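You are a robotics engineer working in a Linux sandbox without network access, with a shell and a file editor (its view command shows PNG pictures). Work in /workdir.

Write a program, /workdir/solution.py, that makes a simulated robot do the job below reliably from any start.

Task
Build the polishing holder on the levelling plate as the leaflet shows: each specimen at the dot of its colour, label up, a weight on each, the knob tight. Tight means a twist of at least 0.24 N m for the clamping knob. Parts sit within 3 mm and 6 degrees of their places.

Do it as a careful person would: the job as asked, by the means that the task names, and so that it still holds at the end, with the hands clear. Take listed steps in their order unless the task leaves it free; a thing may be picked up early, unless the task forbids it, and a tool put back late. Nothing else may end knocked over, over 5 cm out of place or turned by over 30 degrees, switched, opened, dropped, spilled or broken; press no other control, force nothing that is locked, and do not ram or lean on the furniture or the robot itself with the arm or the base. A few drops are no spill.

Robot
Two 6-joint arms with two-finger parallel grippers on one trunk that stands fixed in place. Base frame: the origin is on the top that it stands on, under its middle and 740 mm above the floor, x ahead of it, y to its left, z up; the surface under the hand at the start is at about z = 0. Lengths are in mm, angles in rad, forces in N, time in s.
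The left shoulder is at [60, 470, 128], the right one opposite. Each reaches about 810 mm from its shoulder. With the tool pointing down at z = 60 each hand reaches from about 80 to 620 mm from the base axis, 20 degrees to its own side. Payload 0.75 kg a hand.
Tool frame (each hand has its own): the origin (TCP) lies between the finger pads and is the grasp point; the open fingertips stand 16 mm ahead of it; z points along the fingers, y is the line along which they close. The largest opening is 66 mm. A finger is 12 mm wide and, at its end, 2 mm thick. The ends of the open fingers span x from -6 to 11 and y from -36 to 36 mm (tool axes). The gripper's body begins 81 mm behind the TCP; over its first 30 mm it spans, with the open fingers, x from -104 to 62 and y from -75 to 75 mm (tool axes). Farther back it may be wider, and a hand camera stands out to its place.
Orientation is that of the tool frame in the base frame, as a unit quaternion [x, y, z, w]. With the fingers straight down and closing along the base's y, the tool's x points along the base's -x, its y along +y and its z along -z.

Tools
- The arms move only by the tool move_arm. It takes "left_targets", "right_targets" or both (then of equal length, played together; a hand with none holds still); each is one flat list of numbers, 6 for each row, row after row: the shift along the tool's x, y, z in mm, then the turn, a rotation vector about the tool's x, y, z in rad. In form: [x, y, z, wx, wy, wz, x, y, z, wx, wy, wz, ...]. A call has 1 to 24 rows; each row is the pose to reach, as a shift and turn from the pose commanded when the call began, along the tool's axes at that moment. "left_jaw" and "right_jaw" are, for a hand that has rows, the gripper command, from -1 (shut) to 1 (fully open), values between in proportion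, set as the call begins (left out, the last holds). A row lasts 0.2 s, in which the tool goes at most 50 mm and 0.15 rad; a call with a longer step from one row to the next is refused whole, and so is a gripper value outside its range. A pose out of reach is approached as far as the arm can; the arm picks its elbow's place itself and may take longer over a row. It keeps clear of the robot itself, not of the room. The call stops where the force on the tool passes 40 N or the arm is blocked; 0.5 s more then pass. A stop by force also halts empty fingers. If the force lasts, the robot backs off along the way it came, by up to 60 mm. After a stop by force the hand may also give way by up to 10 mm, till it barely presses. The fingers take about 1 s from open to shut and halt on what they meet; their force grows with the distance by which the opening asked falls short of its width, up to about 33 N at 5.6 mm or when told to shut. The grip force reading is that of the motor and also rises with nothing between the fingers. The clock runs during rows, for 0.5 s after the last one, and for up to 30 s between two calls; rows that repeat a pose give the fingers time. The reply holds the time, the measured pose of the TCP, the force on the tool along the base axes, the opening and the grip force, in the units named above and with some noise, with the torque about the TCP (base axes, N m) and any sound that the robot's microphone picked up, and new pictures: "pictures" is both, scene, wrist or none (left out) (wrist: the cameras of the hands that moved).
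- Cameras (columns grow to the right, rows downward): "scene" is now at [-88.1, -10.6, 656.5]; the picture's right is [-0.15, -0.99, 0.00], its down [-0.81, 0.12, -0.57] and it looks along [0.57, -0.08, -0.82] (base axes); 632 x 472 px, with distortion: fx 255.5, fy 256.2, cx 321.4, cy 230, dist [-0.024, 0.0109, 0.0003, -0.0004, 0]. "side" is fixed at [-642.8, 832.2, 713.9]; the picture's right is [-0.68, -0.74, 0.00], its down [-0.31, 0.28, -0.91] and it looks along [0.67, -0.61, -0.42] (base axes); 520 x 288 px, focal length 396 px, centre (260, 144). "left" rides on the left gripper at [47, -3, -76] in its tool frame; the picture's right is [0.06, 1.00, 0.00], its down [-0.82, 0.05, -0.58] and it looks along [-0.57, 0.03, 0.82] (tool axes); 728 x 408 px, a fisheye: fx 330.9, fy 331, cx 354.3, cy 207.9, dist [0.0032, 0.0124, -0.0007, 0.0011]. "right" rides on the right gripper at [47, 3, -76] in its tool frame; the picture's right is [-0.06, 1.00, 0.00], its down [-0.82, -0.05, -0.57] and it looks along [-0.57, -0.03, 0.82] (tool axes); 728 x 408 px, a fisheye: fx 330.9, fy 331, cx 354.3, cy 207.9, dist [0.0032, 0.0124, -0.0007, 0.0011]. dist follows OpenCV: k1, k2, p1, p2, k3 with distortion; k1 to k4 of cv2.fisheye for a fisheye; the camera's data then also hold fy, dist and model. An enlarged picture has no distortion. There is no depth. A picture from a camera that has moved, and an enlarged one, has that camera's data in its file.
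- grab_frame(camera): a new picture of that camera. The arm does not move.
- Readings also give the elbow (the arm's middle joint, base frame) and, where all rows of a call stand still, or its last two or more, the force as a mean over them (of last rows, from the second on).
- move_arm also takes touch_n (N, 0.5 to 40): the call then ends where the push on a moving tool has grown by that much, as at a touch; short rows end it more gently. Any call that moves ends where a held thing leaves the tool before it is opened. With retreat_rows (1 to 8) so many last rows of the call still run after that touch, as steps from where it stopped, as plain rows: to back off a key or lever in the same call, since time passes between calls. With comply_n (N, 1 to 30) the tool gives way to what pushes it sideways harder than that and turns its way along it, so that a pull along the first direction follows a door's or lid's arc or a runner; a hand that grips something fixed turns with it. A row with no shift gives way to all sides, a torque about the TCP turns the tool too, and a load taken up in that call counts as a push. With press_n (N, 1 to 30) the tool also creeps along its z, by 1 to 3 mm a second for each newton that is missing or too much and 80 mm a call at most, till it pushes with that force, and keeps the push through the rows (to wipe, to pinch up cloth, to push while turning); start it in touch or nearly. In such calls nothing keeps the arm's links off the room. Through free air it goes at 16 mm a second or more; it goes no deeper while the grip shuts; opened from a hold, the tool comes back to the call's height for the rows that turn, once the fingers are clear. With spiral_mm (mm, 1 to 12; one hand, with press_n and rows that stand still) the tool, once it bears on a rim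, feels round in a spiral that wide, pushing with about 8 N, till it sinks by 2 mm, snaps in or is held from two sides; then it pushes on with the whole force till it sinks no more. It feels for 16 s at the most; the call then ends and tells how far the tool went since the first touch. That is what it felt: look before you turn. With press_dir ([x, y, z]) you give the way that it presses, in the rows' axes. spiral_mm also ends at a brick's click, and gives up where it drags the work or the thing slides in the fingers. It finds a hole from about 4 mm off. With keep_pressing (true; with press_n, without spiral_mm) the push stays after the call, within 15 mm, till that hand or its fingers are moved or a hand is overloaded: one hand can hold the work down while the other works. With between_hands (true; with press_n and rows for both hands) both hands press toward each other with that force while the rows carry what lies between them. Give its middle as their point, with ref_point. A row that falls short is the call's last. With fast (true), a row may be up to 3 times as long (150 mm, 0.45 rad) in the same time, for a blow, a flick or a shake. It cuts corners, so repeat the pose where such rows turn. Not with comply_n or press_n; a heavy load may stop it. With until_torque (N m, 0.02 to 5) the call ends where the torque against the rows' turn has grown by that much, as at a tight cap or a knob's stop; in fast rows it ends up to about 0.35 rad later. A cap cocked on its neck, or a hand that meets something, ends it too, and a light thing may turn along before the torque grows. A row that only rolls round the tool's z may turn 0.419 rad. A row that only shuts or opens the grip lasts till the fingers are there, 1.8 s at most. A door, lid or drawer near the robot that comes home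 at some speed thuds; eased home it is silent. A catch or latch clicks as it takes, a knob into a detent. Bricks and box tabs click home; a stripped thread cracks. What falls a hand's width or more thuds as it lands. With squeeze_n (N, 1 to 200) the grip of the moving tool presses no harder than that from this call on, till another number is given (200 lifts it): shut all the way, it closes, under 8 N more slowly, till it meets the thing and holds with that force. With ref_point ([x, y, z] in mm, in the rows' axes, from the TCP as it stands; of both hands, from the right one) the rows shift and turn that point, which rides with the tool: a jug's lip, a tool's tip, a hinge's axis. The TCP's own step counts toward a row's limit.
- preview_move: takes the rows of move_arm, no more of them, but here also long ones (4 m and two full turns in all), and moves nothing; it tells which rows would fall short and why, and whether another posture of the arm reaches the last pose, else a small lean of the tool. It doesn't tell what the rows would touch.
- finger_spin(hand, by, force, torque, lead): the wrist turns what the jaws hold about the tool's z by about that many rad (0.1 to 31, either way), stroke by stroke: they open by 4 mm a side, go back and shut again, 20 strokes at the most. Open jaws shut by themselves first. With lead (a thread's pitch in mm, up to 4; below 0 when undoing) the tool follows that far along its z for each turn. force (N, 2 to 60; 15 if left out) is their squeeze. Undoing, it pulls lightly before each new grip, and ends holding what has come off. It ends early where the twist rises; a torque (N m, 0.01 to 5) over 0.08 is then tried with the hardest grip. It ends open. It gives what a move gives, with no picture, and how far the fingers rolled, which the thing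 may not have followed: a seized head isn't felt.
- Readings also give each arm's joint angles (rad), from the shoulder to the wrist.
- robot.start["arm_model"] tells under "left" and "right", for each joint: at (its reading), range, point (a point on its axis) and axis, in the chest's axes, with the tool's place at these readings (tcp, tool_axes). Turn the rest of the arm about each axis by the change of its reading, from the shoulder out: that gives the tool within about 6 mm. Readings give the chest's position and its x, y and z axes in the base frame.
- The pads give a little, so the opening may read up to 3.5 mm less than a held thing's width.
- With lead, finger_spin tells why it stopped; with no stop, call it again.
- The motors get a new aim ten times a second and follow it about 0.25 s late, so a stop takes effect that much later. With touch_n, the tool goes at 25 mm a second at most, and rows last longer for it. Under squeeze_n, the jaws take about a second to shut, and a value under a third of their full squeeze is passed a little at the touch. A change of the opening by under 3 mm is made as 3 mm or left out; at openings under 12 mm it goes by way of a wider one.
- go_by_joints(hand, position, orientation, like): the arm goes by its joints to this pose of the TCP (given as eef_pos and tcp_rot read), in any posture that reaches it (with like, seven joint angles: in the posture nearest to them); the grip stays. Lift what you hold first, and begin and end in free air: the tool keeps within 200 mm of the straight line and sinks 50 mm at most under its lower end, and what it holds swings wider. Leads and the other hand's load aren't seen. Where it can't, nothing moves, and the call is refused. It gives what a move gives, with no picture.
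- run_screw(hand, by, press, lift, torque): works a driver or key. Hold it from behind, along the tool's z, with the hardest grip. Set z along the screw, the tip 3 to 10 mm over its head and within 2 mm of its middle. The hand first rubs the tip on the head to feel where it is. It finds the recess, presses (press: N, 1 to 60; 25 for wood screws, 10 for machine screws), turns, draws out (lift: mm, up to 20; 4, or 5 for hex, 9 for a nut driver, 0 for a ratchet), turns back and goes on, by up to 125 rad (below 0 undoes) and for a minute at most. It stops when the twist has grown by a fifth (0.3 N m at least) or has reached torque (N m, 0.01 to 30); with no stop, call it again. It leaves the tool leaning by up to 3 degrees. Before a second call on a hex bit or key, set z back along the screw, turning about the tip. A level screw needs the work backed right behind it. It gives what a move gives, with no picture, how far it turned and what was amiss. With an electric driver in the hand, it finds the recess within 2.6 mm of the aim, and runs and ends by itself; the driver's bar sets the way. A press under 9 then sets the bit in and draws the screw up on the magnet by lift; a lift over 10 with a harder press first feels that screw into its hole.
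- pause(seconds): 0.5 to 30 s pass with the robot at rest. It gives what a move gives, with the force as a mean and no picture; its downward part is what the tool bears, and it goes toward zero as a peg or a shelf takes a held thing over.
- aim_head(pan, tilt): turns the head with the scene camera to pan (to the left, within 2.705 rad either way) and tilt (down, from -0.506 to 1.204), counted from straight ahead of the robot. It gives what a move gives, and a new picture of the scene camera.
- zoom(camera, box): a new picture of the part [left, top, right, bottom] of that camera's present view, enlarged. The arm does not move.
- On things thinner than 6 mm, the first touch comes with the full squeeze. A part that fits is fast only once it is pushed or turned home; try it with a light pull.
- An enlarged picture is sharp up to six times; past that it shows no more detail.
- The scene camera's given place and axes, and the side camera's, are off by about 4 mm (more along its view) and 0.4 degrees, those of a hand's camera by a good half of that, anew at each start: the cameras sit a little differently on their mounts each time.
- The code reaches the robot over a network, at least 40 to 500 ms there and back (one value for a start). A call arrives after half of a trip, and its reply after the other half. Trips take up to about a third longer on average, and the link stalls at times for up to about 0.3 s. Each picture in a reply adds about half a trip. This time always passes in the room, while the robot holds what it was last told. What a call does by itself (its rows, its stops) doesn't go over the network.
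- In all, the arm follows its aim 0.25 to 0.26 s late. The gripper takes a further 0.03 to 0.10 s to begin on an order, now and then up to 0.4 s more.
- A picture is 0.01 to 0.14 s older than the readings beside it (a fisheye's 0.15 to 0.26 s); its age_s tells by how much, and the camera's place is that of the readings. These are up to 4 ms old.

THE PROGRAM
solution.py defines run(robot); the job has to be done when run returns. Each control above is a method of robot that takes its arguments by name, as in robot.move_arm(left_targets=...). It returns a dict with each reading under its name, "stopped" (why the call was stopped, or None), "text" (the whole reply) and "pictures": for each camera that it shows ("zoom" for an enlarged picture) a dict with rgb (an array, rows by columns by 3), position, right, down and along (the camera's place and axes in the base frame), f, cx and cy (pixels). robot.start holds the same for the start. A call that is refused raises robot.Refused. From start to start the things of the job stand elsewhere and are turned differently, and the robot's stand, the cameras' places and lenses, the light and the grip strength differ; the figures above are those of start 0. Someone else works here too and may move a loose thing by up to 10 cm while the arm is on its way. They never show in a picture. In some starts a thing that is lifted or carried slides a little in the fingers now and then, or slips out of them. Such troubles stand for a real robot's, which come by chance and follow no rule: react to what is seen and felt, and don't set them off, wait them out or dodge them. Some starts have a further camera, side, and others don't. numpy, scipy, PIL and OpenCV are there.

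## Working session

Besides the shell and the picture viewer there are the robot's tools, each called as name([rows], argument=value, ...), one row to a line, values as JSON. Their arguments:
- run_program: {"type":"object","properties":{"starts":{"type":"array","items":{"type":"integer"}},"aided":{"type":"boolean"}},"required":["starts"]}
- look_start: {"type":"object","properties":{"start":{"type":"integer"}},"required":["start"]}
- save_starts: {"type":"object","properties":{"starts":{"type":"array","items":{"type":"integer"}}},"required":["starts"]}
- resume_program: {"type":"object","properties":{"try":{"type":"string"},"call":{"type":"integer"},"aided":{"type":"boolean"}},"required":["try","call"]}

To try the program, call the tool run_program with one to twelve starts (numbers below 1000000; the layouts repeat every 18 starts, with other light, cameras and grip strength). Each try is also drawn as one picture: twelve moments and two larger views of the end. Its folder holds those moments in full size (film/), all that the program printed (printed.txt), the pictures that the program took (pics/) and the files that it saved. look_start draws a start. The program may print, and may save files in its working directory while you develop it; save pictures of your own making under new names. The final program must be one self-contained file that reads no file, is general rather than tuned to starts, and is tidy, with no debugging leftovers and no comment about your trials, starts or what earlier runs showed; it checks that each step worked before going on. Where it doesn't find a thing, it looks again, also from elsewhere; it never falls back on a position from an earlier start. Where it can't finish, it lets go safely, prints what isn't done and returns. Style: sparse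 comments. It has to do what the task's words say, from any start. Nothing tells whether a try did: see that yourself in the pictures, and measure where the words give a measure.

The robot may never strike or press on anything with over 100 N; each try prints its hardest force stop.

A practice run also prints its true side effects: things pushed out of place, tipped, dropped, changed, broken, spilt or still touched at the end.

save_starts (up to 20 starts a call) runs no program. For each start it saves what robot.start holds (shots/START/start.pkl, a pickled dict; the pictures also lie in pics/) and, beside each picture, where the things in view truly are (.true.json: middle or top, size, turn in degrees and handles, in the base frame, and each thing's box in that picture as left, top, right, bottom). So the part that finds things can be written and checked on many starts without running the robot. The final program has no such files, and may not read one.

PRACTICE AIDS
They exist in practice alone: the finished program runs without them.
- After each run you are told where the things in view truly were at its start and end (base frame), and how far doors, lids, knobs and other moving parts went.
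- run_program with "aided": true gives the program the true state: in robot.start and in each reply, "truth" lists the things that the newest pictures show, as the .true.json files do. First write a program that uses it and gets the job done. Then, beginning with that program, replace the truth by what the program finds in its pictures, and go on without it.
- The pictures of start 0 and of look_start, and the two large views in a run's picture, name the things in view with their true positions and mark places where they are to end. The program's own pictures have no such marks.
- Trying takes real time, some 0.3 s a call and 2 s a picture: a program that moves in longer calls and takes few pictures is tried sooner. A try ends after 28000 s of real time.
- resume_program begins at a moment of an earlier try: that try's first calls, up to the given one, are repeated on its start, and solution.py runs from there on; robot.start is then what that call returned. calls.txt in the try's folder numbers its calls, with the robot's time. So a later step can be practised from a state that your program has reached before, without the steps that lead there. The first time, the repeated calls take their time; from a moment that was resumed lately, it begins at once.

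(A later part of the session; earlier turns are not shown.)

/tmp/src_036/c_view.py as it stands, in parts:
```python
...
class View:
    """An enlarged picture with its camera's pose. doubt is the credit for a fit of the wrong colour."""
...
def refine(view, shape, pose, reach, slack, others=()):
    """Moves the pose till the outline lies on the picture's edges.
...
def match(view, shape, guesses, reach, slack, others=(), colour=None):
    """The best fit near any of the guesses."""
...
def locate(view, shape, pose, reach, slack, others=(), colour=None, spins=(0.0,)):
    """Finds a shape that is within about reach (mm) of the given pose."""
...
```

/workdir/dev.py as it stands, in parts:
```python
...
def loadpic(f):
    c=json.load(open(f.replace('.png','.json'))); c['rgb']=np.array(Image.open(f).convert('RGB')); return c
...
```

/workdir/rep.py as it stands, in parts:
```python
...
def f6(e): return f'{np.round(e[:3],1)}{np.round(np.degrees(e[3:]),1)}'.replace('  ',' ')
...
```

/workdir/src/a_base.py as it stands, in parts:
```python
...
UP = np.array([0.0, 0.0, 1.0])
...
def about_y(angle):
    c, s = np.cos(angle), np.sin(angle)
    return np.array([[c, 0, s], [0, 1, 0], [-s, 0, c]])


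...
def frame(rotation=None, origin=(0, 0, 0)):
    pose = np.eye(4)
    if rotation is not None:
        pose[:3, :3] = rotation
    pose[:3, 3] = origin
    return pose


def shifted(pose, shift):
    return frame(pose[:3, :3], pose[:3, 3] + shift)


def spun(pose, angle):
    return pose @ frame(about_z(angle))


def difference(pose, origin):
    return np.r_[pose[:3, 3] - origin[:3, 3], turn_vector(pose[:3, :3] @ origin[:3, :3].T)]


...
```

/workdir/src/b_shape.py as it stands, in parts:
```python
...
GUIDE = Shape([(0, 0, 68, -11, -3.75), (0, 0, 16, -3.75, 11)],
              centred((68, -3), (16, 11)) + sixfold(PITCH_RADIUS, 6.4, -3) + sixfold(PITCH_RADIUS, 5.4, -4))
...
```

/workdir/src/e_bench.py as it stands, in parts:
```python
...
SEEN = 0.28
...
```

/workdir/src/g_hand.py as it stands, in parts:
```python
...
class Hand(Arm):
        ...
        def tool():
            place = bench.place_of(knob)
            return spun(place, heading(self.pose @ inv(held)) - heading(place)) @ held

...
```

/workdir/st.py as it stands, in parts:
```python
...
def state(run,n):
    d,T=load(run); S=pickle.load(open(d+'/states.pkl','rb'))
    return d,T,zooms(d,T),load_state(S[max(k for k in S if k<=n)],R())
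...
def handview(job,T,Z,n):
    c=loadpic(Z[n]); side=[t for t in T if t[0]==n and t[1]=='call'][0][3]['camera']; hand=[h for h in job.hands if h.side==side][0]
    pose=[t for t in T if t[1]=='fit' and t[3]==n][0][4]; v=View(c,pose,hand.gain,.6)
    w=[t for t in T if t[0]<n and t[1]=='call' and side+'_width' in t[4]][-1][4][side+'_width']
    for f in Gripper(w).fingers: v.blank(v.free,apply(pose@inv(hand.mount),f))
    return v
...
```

View /workdir/v/a.png

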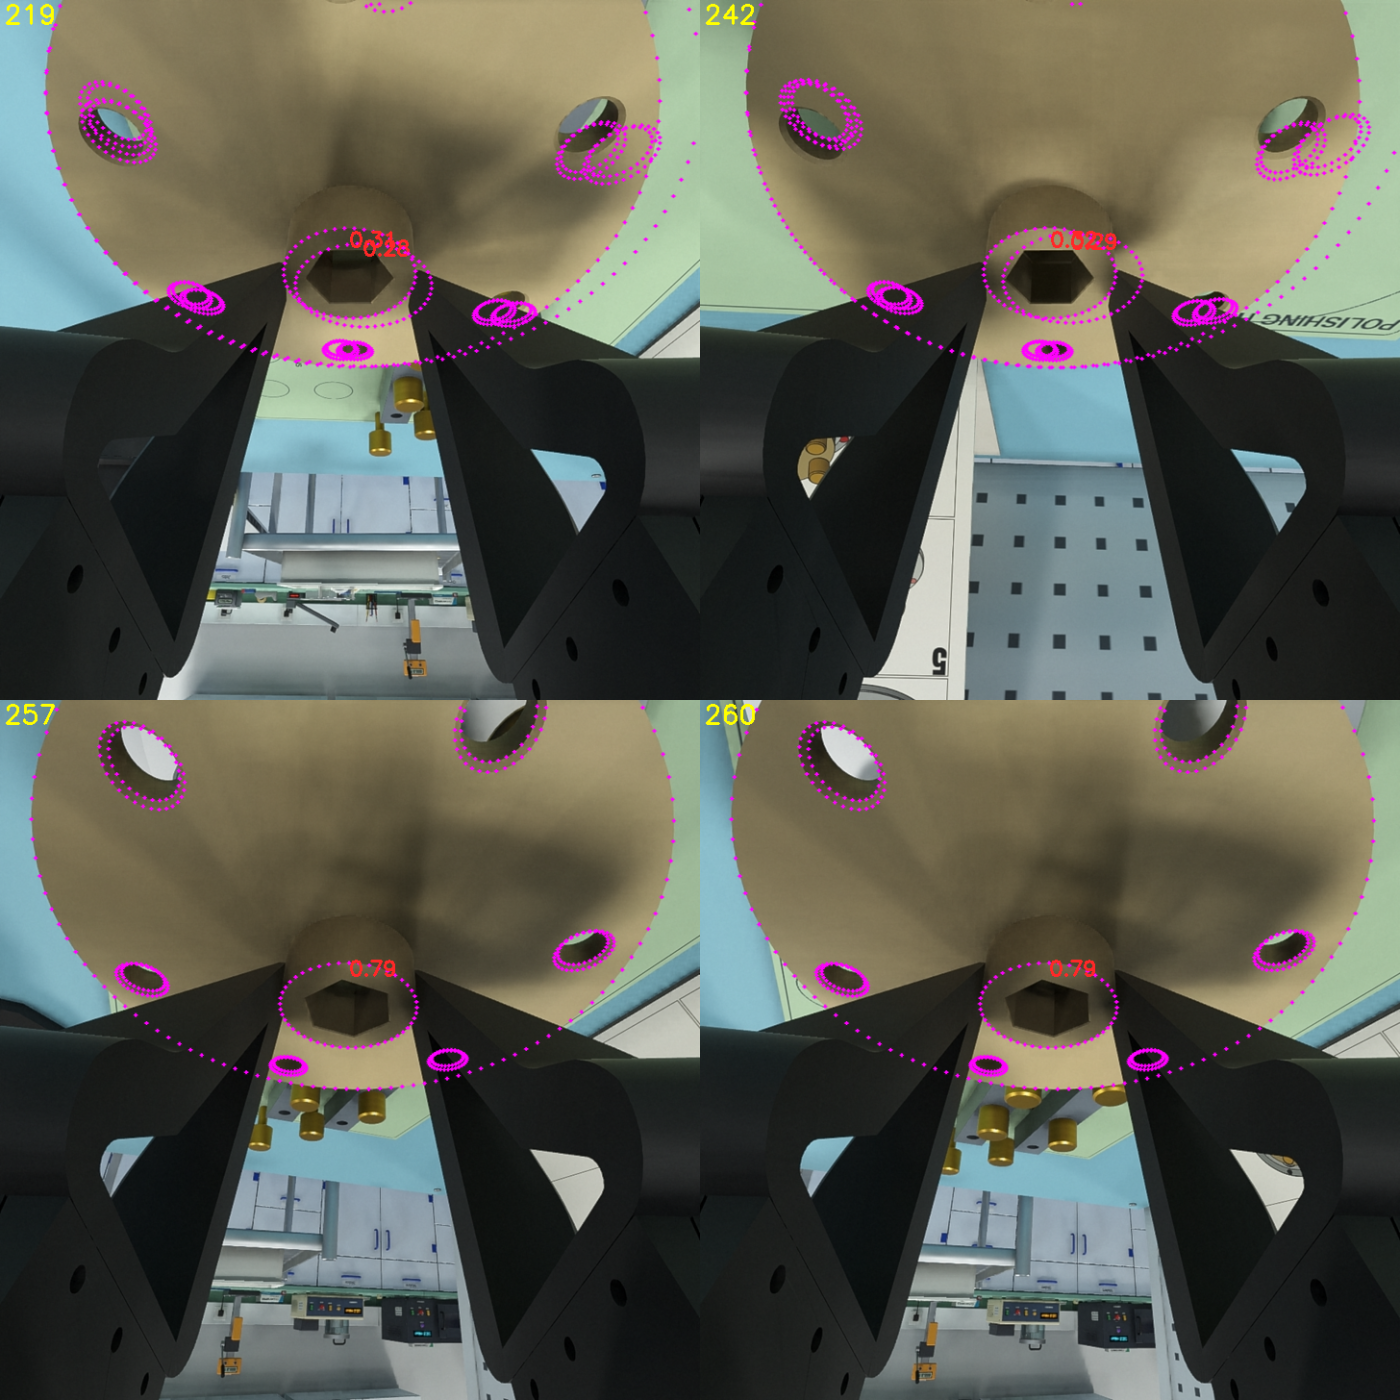

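```bash
cd /workdir; cat src/c_view.py; cat st.py; cat src/z_trace.py
```

```text
# ---------------------------------------------------------------- pictures

# Ranges of hue, saturation and value, once the mat has been brought to MAT_COLOUR.
MAT_COLOUR = np.array([178.0, 205.0, 176.0])
COLOURS = [
    ("red", (340, 11), (0.45, 1), (0.12, 9)), ("orange", (11, 33), (0.4, 1), (0.15, 9)),
    ("yellow", (35, 78), (0.48, 1), (0.12, 9)), ("tan", (20, 68), (0.15, 0.48), (0.25, 9)),
    ("green", (110, 168), (0.42, 1), (0.12, 9)), ("blue", (212, 250), (0.45, 1), (0.15, 9)),
    ("black", (0, 360), (0, 0.6), (0, 0.3)), ("black", (0, 360), (0, 0.19), (0.3, 0.43)),
    ("white", (0, 360), (0, 0.1), (0.42, 9)), ("grey", (185, 250), (0.1, 0.3), (0.25, 0.68)),
    ("mat", (85, 145), (0.09, 0.25), (0.45, 9)),
]


def camera_pose(picture):
    axes = np.array([picture["right"], picture["down"], picture["along"]], float).T
    return frame(Rotation.from_matrix(axes).as_matrix(), picture["position"])


class View:
    """An enlarged picture with its camera's pose. doubt is the credit for a fit of the wrong colour."""

    def __init__(self, picture, pose, gain=1.0, doubt=0.15):
        self.rgb = np.ascontiguousarray(picture["rgb"], np.uint8)
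        self.place(pose)
        self.f, self.centre = picture["f"], np.array([picture["cx"], picture["cy"]]) - 0.5
        self.height, self.width = self.rgb.shape[:2]
        self.tone = cv2.GaussianBlur(16 * np.sqrt(self.rgb.astype(np.float32) + 8), (0, 0), 1.0)
        self.free = np.ones(self.rgb.shape[:2], np.uint8)
        self.gain, self.doubt, self.responses, self.masks = gain, doubt, {}, {}

    def place(self, pose):
        self.pose, self.eye = pose, pose[:3, 3]

    def project(self, points):
        local = (np.asarray(points, float) - self.eye) @ self.pose[:3, :3]
        return local[..., :2] / np.maximum(local[..., 2:], 1.0) * self.f + self.centre

    def ray(self, pixels):
        flat = (np.asarray(pixels, float) - self.centre) / self.f
        return np.concatenate([flat, np.ones_like(flat[..., :1])], -1) @ self.pose[:3, :3].T

    def on_level(self, pixels, z):
        way = self.ray(pixels)
        return self.eye + way * (z - self.eye[2]) / way[..., 2:]

    def scale(self, point):
        """Pixels to a millimetre at that point."""
        return self.f / max((point - self.eye) @ self.pose[:3, 2], 20.0)

    def shows(self, pixels):
        u, v = np.round(np.moveaxis(pixels, -1, 0)).astype(int)
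        inside = (u >= 3) & (v >= 3) & (u < self.width - 3) & (v < self.height - 3)
        return inside & (self.free[v * inside, u * inside] > 0)

    def share(self, points):
        return self.shows(self.project(points)).mean()

    def sample(self, image, pixels):
        grid = np.atleast_2d(pixels).astype(np.float32).reshape(len(pixels), -1, 2)
        values = cv2.remap(image, grid, None, cv2.INTER_LINEAR, borderMode=cv2.BORDER_REPLICATE)
        return values.reshape(pixels.shape[:-1] + image.shape[2:])

    def blank(self, mask, corners):
        """Clears a mask where a convex body shows."""
        hull = cv2.convexHull(np.clip(self.project(corners), -9000, 9000).astype(np.int32))
        cv2.fillConvexPoly(mask, hull, 0)
        cv2.polylines(mask, [hull], True, 0, 5)

    def cover(self, centres, radii):
        """Leaves out what some balls hide."""
        for centre, radius in zip(centres, radii):
            if (centre - self.eye) @ self.pose[:3, 2] > radius + 20:
                u, v = np.clip(self.project(centre), -9000, 9000)
                cv2.circle(self.free, (int(u), int(v)), int(radius * self.scale(centre)), 0, -1)

    def labelled(self, pose):
        """Whether a specimen's upper face has print on it."""
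        grid = np.mgrid[-7:7.1:0.7, -7:7.1:0.7, 12:13].reshape(3, -1).T
        values = np.log(self.sample(self.rgb, self.project(apply(pose, grid))) + 15.0)
        return np.ptp(np.percentile(values, [5, 95], axis=0), axis=0).max() > 0.35

    def typical(self, points):
        """The median colour at those of the points that are in view."""
        pixels = self.project(points)
        pixels = pixels[self.shows(pixels)]
        return np.median(self.sample(self.rgb, pixels), 0) + 1.0 if len(pixels) else np.ones(3)

    def mask(self, colour):
        if colour not in self.masks:
            even = cv2.blur(self.rgb, (3, 3)) * self.gain / 255
            hue, saturation, value = cv2.split(cv2.cvtColor(even.astype(np.float32), cv2.COLOR_RGB2HSV))
            self.masks[colour] = np.zeros_like(self.free)
            for (h0, h1), (s0, s1), (v0, v1) in (ranges for name, *ranges in COLOURS if name == colour):
                inside = (hue >= h0) & (hue <= h1) if h0 < h1 else (hue >= h0) | (hue <= h1)
                inside &= (saturation >= s0) & (saturation <= s1) & (value >= v0) & (value <= v1)
                self.masks[colour] |= inside
        return self.masks[colour]

    def patches(self, colour, stroke):
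        """The outlines of the patches of a colour, largest first, without thin strokes."""
        pen = np.ones((max(int(stroke), 2),) * 2, np.uint8)
        mask = cv2.morphologyEx(self.mask(colour) & self.free, cv2.MORPH_OPEN, pen)
        outlines = cv2.findContours(mask, cv2.RETR_EXTERNAL, cv2.CHAIN_APPROX_NONE)[0]
        return sorted(outlines, key=cv2.contourArea, reverse=True)

    def fill(self, points, colour):
        """The share of the points in view that show the colour."""
        pixels = self.project(points)
        pixels = pixels[self.shows(pixels)]
        return self.sample(self.mask(colour), pixels).mean() if len(pixels) > 5 else 0.0

    def spill(self, corners, colour):
        """The share of a line around a convex body that shows the colour."""
        hull = cv2.convexHull(self.project(corners).astype(np.float32))[:, 0]
        return self.sample(self.mask(colour), hull + 0.35 * (hull - hull.mean(0))).mean()

    def contour(self, shape, pose, others=()):
        """The shape's visible edge points, their pixels and their normals in the picture."""
        points, tangents = shape.outline(local_to(pose, self.eye))
        points, tangents = apply(pose, points), tangents @ pose[:3, :3].T
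        pixels = self.project(points)
        seen = self.shows(pixels) & unhidden(points, self.eye, others, 1.0)
        along = self.project(points + 0.1 * tangents) - pixels
        along /= np.maximum(norm(along, axis=1, keepdims=True), 1e-9)
        return points[seen], pixels[seen], (along[:, ::-1] * [1, -1])[seen]

    def edges(self, pixels, normals, reach):
        """For each pixel, the offset and strength of the likeliest edge along its normal."""
        step = max(0.5, reach / 16)
        gap = max(1, int(round(0.9 / step)))
        offsets = np.arange(-np.ceil(reach / step) - gap - 1, np.ceil(reach / step) + gap + 2) * step
        line = pixels[:, None] + offsets[:, None] * normals[:, None]
        along = (normals[:, ::-1] * [1, -1])[:, None]
        rows = [self.sample(self.tone, line + k * along) for k in (-2.5, 0, 2.5)]
        profile = sum(rows) / 3
        slope = norm(profile[:, 2 * gap:] - profile[:, :-2 * gap], axis=2)
        slant = norm(rows[2] - rows[0], axis=2)[:, gap:-gap]
        offsets = offsets[gap + 1:-gap - 1]
        before, here, after = slope[:, :-2], slope[:, 1:-1], slope[:, 2:]
        peak = (here >= before) & (here >= after) & (here > 0.7 * slant[:, 1:-1])
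        merit = peak * np.sqrt(here) * np.exp(-0.8 * (offsets / reach) ** 2)
        k = merit.argmax(1)
        a, b, c, good = (m[np.arange(len(k)), k] for m in (before, here, after, peak))
        fine = np.clip(0.5 * (a - c) / np.minimum(a - 2 * b + c, -1e-6), -0.5, 0.5)
        return offsets[k] + step * fine, b * good

    def shrunk(self, image, shrink):
        padded = np.pad(image.astype(np.float32), [(0, shrink)] * 2 + [(0, 0)] * (image.ndim - 2), "edge")
        return cv2.resize(padded, None, fx=1 / shrink, fy=1 / shrink, interpolation=cv2.INTER_AREA)

    def response(self, shrink):
        """How well an edge of each of eight directions shows, on a coarser grid."""
        if shrink not in self.responses:
            small = self.shrunk(self.tone, shrink)
            gx, gy = (cv2.Sobel(small, cv2.CV_32F, *d) / 4 for d in ((1, 0), (0, 1)))
            xx, xy, yy = (gx * gx).sum(2), (gx * gy).sum(2), (gy * gy).sum(2)
            maps = []
            for angle in np.arange(8) * np.pi / 8:
                c, s = np.cos(angle), np.sin(angle)
                across = np.maximum(c * c * xx + 2 * c * s * xy + s * s * yy, 0)
                net = np.sqrt(across) - 1.5 * np.sqrt(np.maximum(xx + yy - across, 0)) - 2
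                net = np.maximum(net, 0).astype(np.float32)
                maps.append(cv2.GaussianBlur(net / (net + 10), (0, 0), 0.8))
            self.responses[shrink] = maps
        return self.responses[shrink]


def mat_gain(view, plate):
    """The factors that undo the camera's colour cast, from the mat around the plate."""
    return MAT_COLOUR / view.typical(apply(plate, around(105, np.linspace(0, 6.2, 90), -12)))


class Fit:
    """A pose, with the share of the outline that the picture bears out."""

    def __init__(self, pose, support=0.0):
        self.pose, self.support = pose, support


def refine(view, shape, pose, reach, slack, others=()):
    """Moves the pose till the outline lies on the picture's edges.

    reach is how far off the outline may be (mm); slack is how far the pose may stray from the
    given one, in place (mm), tilt and heading (rad).
    """
    prior, stiffness = pose, 1 / np.repeat(slack, (3, 2, 1)) ** 2
    scale = view.scale(pose[:3, 3])
    finest = max(2.0, 0.5 * scale)
    for span in np.geomspace(max(reach * scale, finest), finest, 5).tolist() + [finest] * 2:
        points, pixels, normals = view.contour(shape, pose, others)
        if len(points) < 12:
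            return Fit(pose)
        offsets, strengths = view.edges(pixels, normals, span)
        trust = strengths ** 2 / (strengths ** 2 + 25)
        local = (points - view.eye) @ view.pose[:3, :3]
        pull = np.c_[normals, -(normals * local[:, :2]).sum(1) / local[:, 2]]
        pull = (pull * view.f / local[:, 2:]) @ view.pose[:3, :3].T
        jacobian = np.c_[pull, np.cross(points - pose[:3, 3], pull)]
        stray = difference(pose, prior)
        step = np.zeros(6)
        for softness in np.array([1.0, 0.5, 0.3, 0.2, 0.2]) * span:
            weights = trust / (1 + ((offsets - jacobian @ step) / softness) ** 2) ** 2 / span ** 2
            lhs = (jacobian.T * weights) @ jacobian + np.diag(stiffness)
            step = np.linalg.solve(lhs, jacobian.T @ (weights * offsets) - stiffness * stray)
        pose = advanced(pose, step)
    close = np.exp(-((offsets - jacobian @ step) / (0.5 * finest)) ** 2)
    whole = len(view.contour(shape, pose)[0]) if others else 0
    return Fit(pose, float(trust @ close / np.sqrt(len(points) * max(whole, len(points)))))


def slide(view, shape, guesses, reach, others=(), colour=None, keep=3):
    """Slides each guess across the picture; returns those that then match it best."""
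    scale = view.scale(guesses[0][:3, 3])
    shrink = max(1, int(round(scale * max(0.7, shape.radius / 70))))
    half = int(np.ceil(reach * scale / shrink))
    layers = view.response(shrink) + ([view.shrunk(view.mask(colour), shrink)] if colour else [])
    layers = [np.pad(layer, half + 1) for layer in layers]
    rows, columns = np.mgrid[-half:half + 1, -half:half + 1]
    nearness = 1 - 0.15 * (rows ** 2 + columns ** 2) / half ** 2

    def average(which, pixels):
        cells = np.round((pixels + 0.5) / shrink - 0.5).astype(int) + 1
        return sum(layers[k][v:v + 2 * half + 1, u:u + 2 * half + 1]
                   for k, (u, v) in zip(which, cells)) / max(len(cells), 1)

    found = []
    for pose in guesses:
        _, pixels, normals = view.contour(shape, pose, others)
        if len(pixels) < 12:
            continue
        directions = np.round(np.arctan2(normals[:, 1], normals[:, 0]) * 8 / np.pi).astype(int) % 8
        total = average(directions, pixels) * nearness * len(pixels) ** 0.3
        if colour:
            flesh = apply(pose, shape.flesh[::2])
            flesh = view.project(flesh[unhidden(flesh, view.eye, others, -1)])
            total = total * (view.doubt + average([8] * len(flesh), flesh[view.shows(flesh)]))
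        v, u = np.unravel_index(total.argmax(), total.shape)
        middle = pose[:3, 3]
        old = view.ray(view.project(middle))
        new = view.ray(view.project(middle) + shrink * np.array([u - half, v - half]))
        found.append((total.max(), shifted(pose, (new - old) * norm(middle - view.eye) / norm(old))))
    return [pose for _, pose in sorted(found, key=lambda f: -f[0])[:keep]]


def match(view, shape, guesses, reach, slack, others=(), colour=None):
    """The best fit near any of the guesses."""
    fits = [refine(view, shape, guess, max(2.0, shape.radius / 25), slack, others)
            for guess in slide(view, shape, guesses, reach, others, colour, 3 + len(guesses) // 12)]
    for fit in fits if colour else ():
        flesh = apply(fit.pose, shape.flesh)
        flesh = flesh[unhidden(flesh, view.eye, others, -1)]
        fit.support *= min(1.0, view.doubt + view.fill(flesh, colour))
    return max(fits, key=lambda fit: fit.support, default=Fit(guesses[0]))


def locate(view, shape, pose, reach, slack, others=(), colour=None, spins=(0.0,)):
    """Finds a shape that is within about reach (mm) of the given pose."""
    way = unit(pose[:3, 3] - view.eye)
    stride = norm(pose[:3, 3] - view.eye) * max(0.02, 0.7 / shape.radius)
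    count = int(min(reach, 1.5 * slack[0]) / stride + 0.5)
    guesses = [shifted(spun(pose, spin), way * stride * k)
               for k in range(-count, count + 1) for spin in spins]
    return match(view, shape, guesses, reach, slack, others, colour)


# helpers to replay perception offline on a saved job state
from rep import *
exec(open('/workdir/src/z_trace.py').read().split('_match, _init')[0].replace("def trace(*items):","def trace_(*items):")); trace=lambda *a:None
exec('def _shared'+open('/workdir/src/z_trace.py').read().split('def _shared')[1].split('def _saving')[0])
class R: Refused=Exception
def state(run,n):
    d,T=load(run); S=pickle.load(open(d+'/states.pkl','rb'))
    return d,T,zooms(d,T),load_state(S[max(k for k in S if k<=n)],R())
def scene(job,Z,n):
    c=loadpic(Z[n]); return View(c,camera_pose(c)@job.head.fix,job.head.gain)
def handview(job,T,Z,n):
    c=loadpic(Z[n]); side=[t for t in T if t[0]==n and t[1]=='call'][0][3]['camera']; hand=[h for h in job.hands if h.side==side][0]
    pose=[t for t in T if t[1]=='fit' and t[3]==n][0][4]; v=View(c,pose,hand.gain,.6)
    w=[t for t in T if t[0]<n and t[1]=='call' and side+'_width' in t[4]][-1][4][side+'_width']
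    for f in Gripper(w).fingers: v.blank(v.free,apply(pose@inv(hand.mount),f))
    return v
def show(k,f): return f'{k.name} {f.pose[:3,3].round()} t{np.degrees(tilt(f.pose)):.0f} s{f.support:.2f}'


import pickle, traceback, time, io, copy
TRACE = []
STATES = {}
COUNT = [0]
NAMES = {id(globals()[n]): n for n in "PLATE DISC GUIDE SPECIMEN RING KNOB WEIGHT RACK".split()}
def trace(*items):
    if items[0] == "call":
        COUNT[0] += 1
        r = items[3]
        a = {k: (v if not k.endswith("targets") else len(v) // 6) for k, v in items[2].items()}
        items = items[:2] + (a, {k: v for k, v in r.items() if k != "pictures"})
    TRACE.append((COUNT[0],) + items)
_match, _init = match, View.__init__
def match(view, shape, guesses, reach, slack, others=(), colour=None):
    fit = _match(view, shape, guesses, reach, slack, others, colour)
    import sys
    f = sys._getframe(1)
    while f.f_code.co_name in ("locate", "attempt", "<listcomp>"): f = f.f_back
    trace("fit", f.f_code.co_name, view.number, view.pose, NAMES.get(id(shape.members[0][0] if isinstance(shape, Group) else shape)) or 2 * shape.sides[1][0][1], fit.pose.copy(), fit.support,
          [(NAMES[id(s)], p) for s, p in others if id(s) in NAMES])
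    return fit
def _numbered(self, *a, **k):
    self.number = COUNT[0]
    _init(self, *a, **k)
View.__init__ = _numbered
def _shared():
    d = {n: v for n, v in globals().items() if isinstance(v, (type, Kind, Shape, Block)) and not n.startswith("_")}
    d.update({k.name: k for k in SPECIMENS})
    return d
def dump_state(job):
    ids = {id(v): n for n, v in _shared().items()}
    ids[id(job.link.robot)] = "robot"
    if job.head.picture: ids[id(job.head.picture["rgb"])] = "rgb"
    out = io.BytesIO()
    p = pickle.Pickler(out); p.persistent_id = lambda o: ids.get(id(o)); p.dump(job)
    STATES[COUNT[0]] = out.getvalue()
def load_state(data, robot):
    d = dict(_shared(), robot=robot, rgb=np.zeros((472, 632, 3), np.uint8))
    u = pickle.Unpickler(io.BytesIO(data)); u.persistent_load = d.get
    return u.load()
def _saving(name):
    plain = getattr(Job, name)
    def method(self):
        dump_state(self); trace("state", name)
        return plain(self)
    setattr(Job, name, method)
_saving("step"); _saving("recover")
RESUME = None
def run(robot):
    try:
        if RESUME:
            COUNT[0] = RESUME[0]
            job = load_state(RESUME[1], robot)
            if RESUME[2] == "recover": job.recover()
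        else:
            job = Job(robot)
        job.run()
    except BaseException:
        print(traceback.format_exc()[-900:] if not RESUME else traceback.format_exc()[-200:])
    pickle.dump(TRACE, open("trace.pkl", "wb"))
    pickle.dump(STATES, open("states.pkl", "wb"))
```

```bash
cd /workdir; export OMP_NUM_THREADS=1; cat > k24.py <<'E'
from st import *
import time
d,T,Z,job=state('043_start1998',215)
for n in (219,242):
    fits=[t for t in T if t[1]=='fit' and t[3]==n]
    v=View(loadpic(Z[n]),fits[0][4],1.0,.6)
    hand=job.hands[0]; tool=fits[0][4]@inv(hand.mount)
    for f in fits:
        p=f[6]
        print(n,'start',round(f[7],2),f6(difference(inv(tool)@p,inv(tool)@fits[0][6])))
        for reach in (4,6,9):
            r=refine(v,GUIDE,p,reach,(5,.15,.15)); print('  refine',reach,round(r.support,2),f6(difference(inv(tool)@r.pose,inv(tool)@p)))
        r=locate(v,GUIDE,p,8,(5,.15,.15),spins=(-.16,-.08,0,.08,.16)); print('  spins',round(r.support,2),f6(difference(inv(tool)@r.pose,inv(tool)@p)))
E
python3 k24.py; python3 rep.py 043_start1998 212 214 fit | cut -c1-200
```

```text
219 start 0.28 [0. 0. 0.][0. 0. 0.]
  refine 4 0.22 [-1.1 -1.6 0.1][-2.5 1. -0.3]
  refine 6 0.22 [-1.1 -1.6 0.1][-2.4 1. -0.3]
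  refine 9 0.21 [-0.9 -1.1 -0.1][-1.5 0.9 -0.4]
  spins 0.57 [ 0.3 -3.4 4.7][-1.3 -3.3 -3.4]
219 start 0.31 [ 0.3 -3.3 4.8][ 1.1 -3.3 1.6]
  refine 4 0.23 [ 0. -0. 0.][ 0.1 -0.  0.2]
  refine 6 0.23 [-0. -0. 0.][ 0.4 -0.  0.9]
  refine 9 0.57 [ 0. -0. -0.][-2.3 0. -5. ]
  spins 0.57 [ 0. -0. -0.][-2.3 0. -5. ]
242 start 0.29 [0. 0. 0.][0. 0. 0.]
  refine 4 0.16 [0.2 0.4 1.3][ 3.8 -0.7 0. ]
  refine 6 0.16 [0.2 0.4 1.3][ 3.8 -0.7 0.1]
  refine 9 0.16 [0. 0.5 1.4][ 3.8 -0.5 0.1]
  spins 0.55 [-1.8 -4.9 5.5][-3.7 -1.7 -4.3]
242 start 0.32 [-1.8 -4.9 5.5][-1.3 -1.9 0.8]
  refine 4 0.23 [-0. 0. 0.][0.4 0. 0.8]
  refine 6 0.23 [-0. -0. 0.][0.4 0. 0.8]
  refine 9 0.32 [-0. -0. 0.][-1.5 0. -3.4]
  spins 0.55 [ 0. -0. -0.][-2.3 0.1 -5.2]
212 fit identify #212 GUIDE [473.2 197.8  17.7] t0.4 s0.74
214 fit take #214 GUIDE [473.1 197.9  18.7] t0.4 s0.80
```

```bash
cd /workdir; export OMP_NUM_THREADS=1; cat > k25.py <<'E'
from st import *
import time
rng=np.random.default_rng(1)
def old(view,shape,tool,hold,spins):
    fit = locate(view, shape, tool@hold, 5, (3, 0.1, 0.1))
    if fit.support < 0.5:
        pivots = [tool @ frame(about_y(angle), UP * 10) @ frame(None, UP * -10) @ hold for angle in np.linspace(-0.6, 0.6, 9)]
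        guesses = [spun(shifted(pivot, UP * -drop),s) for pivot in pivots for drop in (0, 4, 8) for s in spins[0]]
        wider = match(view, shape, guesses, 10, (5, 0.15, 0.15))
        if spins[1]: wider=locate(view,shape,wider.pose,5,(5,.15,.15),spins=spins[1])
        fit = wider if wider.support > fit.support + 0.05 else fit
    return fit
modes=[((0,),None),((-.1,0,.1),None),((0,),(-.2,-.1,0,.1,.2))]
res=[]
for run in sorted(glob.glob('runs/043_*'))[:8]:
    d,T,Z,job=state(os.path.basename(run),200)
    seen=set()
    for t in T:
        if t[1]=='fit' and t[2]=='measure_hold' and t[5] in('GUIDE','DISC') and t[7]>.55 and t[5] not in seen:
            seen.add(t[5]); n=t[3]
            side=[u for u in T if u[0]==n and u[1]=='call'][0][3]['camera']; hand=[h for h in job.hands if h.side==side][0]
            v=handview(job,T,Z,n); tool=t[4]@inv(hand.mount); shape=globals()[t[5]]
            for k in range(4):
                p=tool@frame(about_y(rng.normal(0,.12)),UP*10)@frame(None,UP*-10)@inv(tool)@t[6]
                p=spun(shifted(p,UP*rng.uniform(0,5)),rng.uniform(-.2,.2)); row=[]
                for m in modes:
                    t0=time.time(); f=old(v,shape,tool,inv(tool)@p,m); e=difference(f.pose,t[6])
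                    row+=[f.support,norm(e[:3])<1.5 and norm(e[3:])<.03,time.time()-t0]
                res.append(row)
res=np.array(res,float); print(len(res))
for k in range(3): print(modes[k],'right',res[:,3*k+1].mean().round(2),'wrong accepted',((res[:,3*k]>SEEN)&(res[:,3*k+1]==0)).mean().round(2),'time',res[:,3*k+2].mean().round(2))
E
python3 k25.py
```

```text
64
((0,), None) right 0.41 wrong accepted 0.09 time 0.12
((-0.1, 0, 0.1), None) right 0.89 wrong accepted 0.06 time 0.2
((0,), (-0.2, -0.1, 0, 0.1, 0.2)) right 0.81 wrong accepted 0.09 time 0.18
```

```bash
cd /workdir; export OMP_NUM_THREADS=1; python3 - <<'E'
s=open('k25.py').read()
s=s.replace("(3, 0.1, 0.1))\n    if fit","(3, 0.1, 0.1),spins=spins[2])\n    if fit")
s=s.replace("modes=[((0,),None),((-.1,0,.1),None),((0,),(-.2,-.1,0,.1,.2))]","F=(-.16,-.08,0,.08,.16);G=(0,-.1,.1,-.2,.2)\nmodes=[((-.1,0,.1),None,(0,)),(F,None,F),(G,None,G)]")
s=s.replace("res.append(row)","res.append(row)\n                if not row[-2]: print(run[-4:],t[5],np.round(row[-3],2),f6(e))")
open('k25.py','w').write(s)
E
python3 k25.py
```

```text
64
((-0.1, 0, 0.1), None, (0,)) right 0.89 wrong accepted 0.06 time 0.2
((-0.16, -0.08, 0, 0.08, 0.16), None, (-0.16, -0.08, 0, 0.08, 0.16)) right 1.0 wrong accepted 0.0 time 0.18
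((0, -0.1, 0.1, -0.2, 0.2), None, (0, -0.1, 0.1, -0.2, 0.2)) right 1.0 wrong accepted 0.0 time 0.2
```

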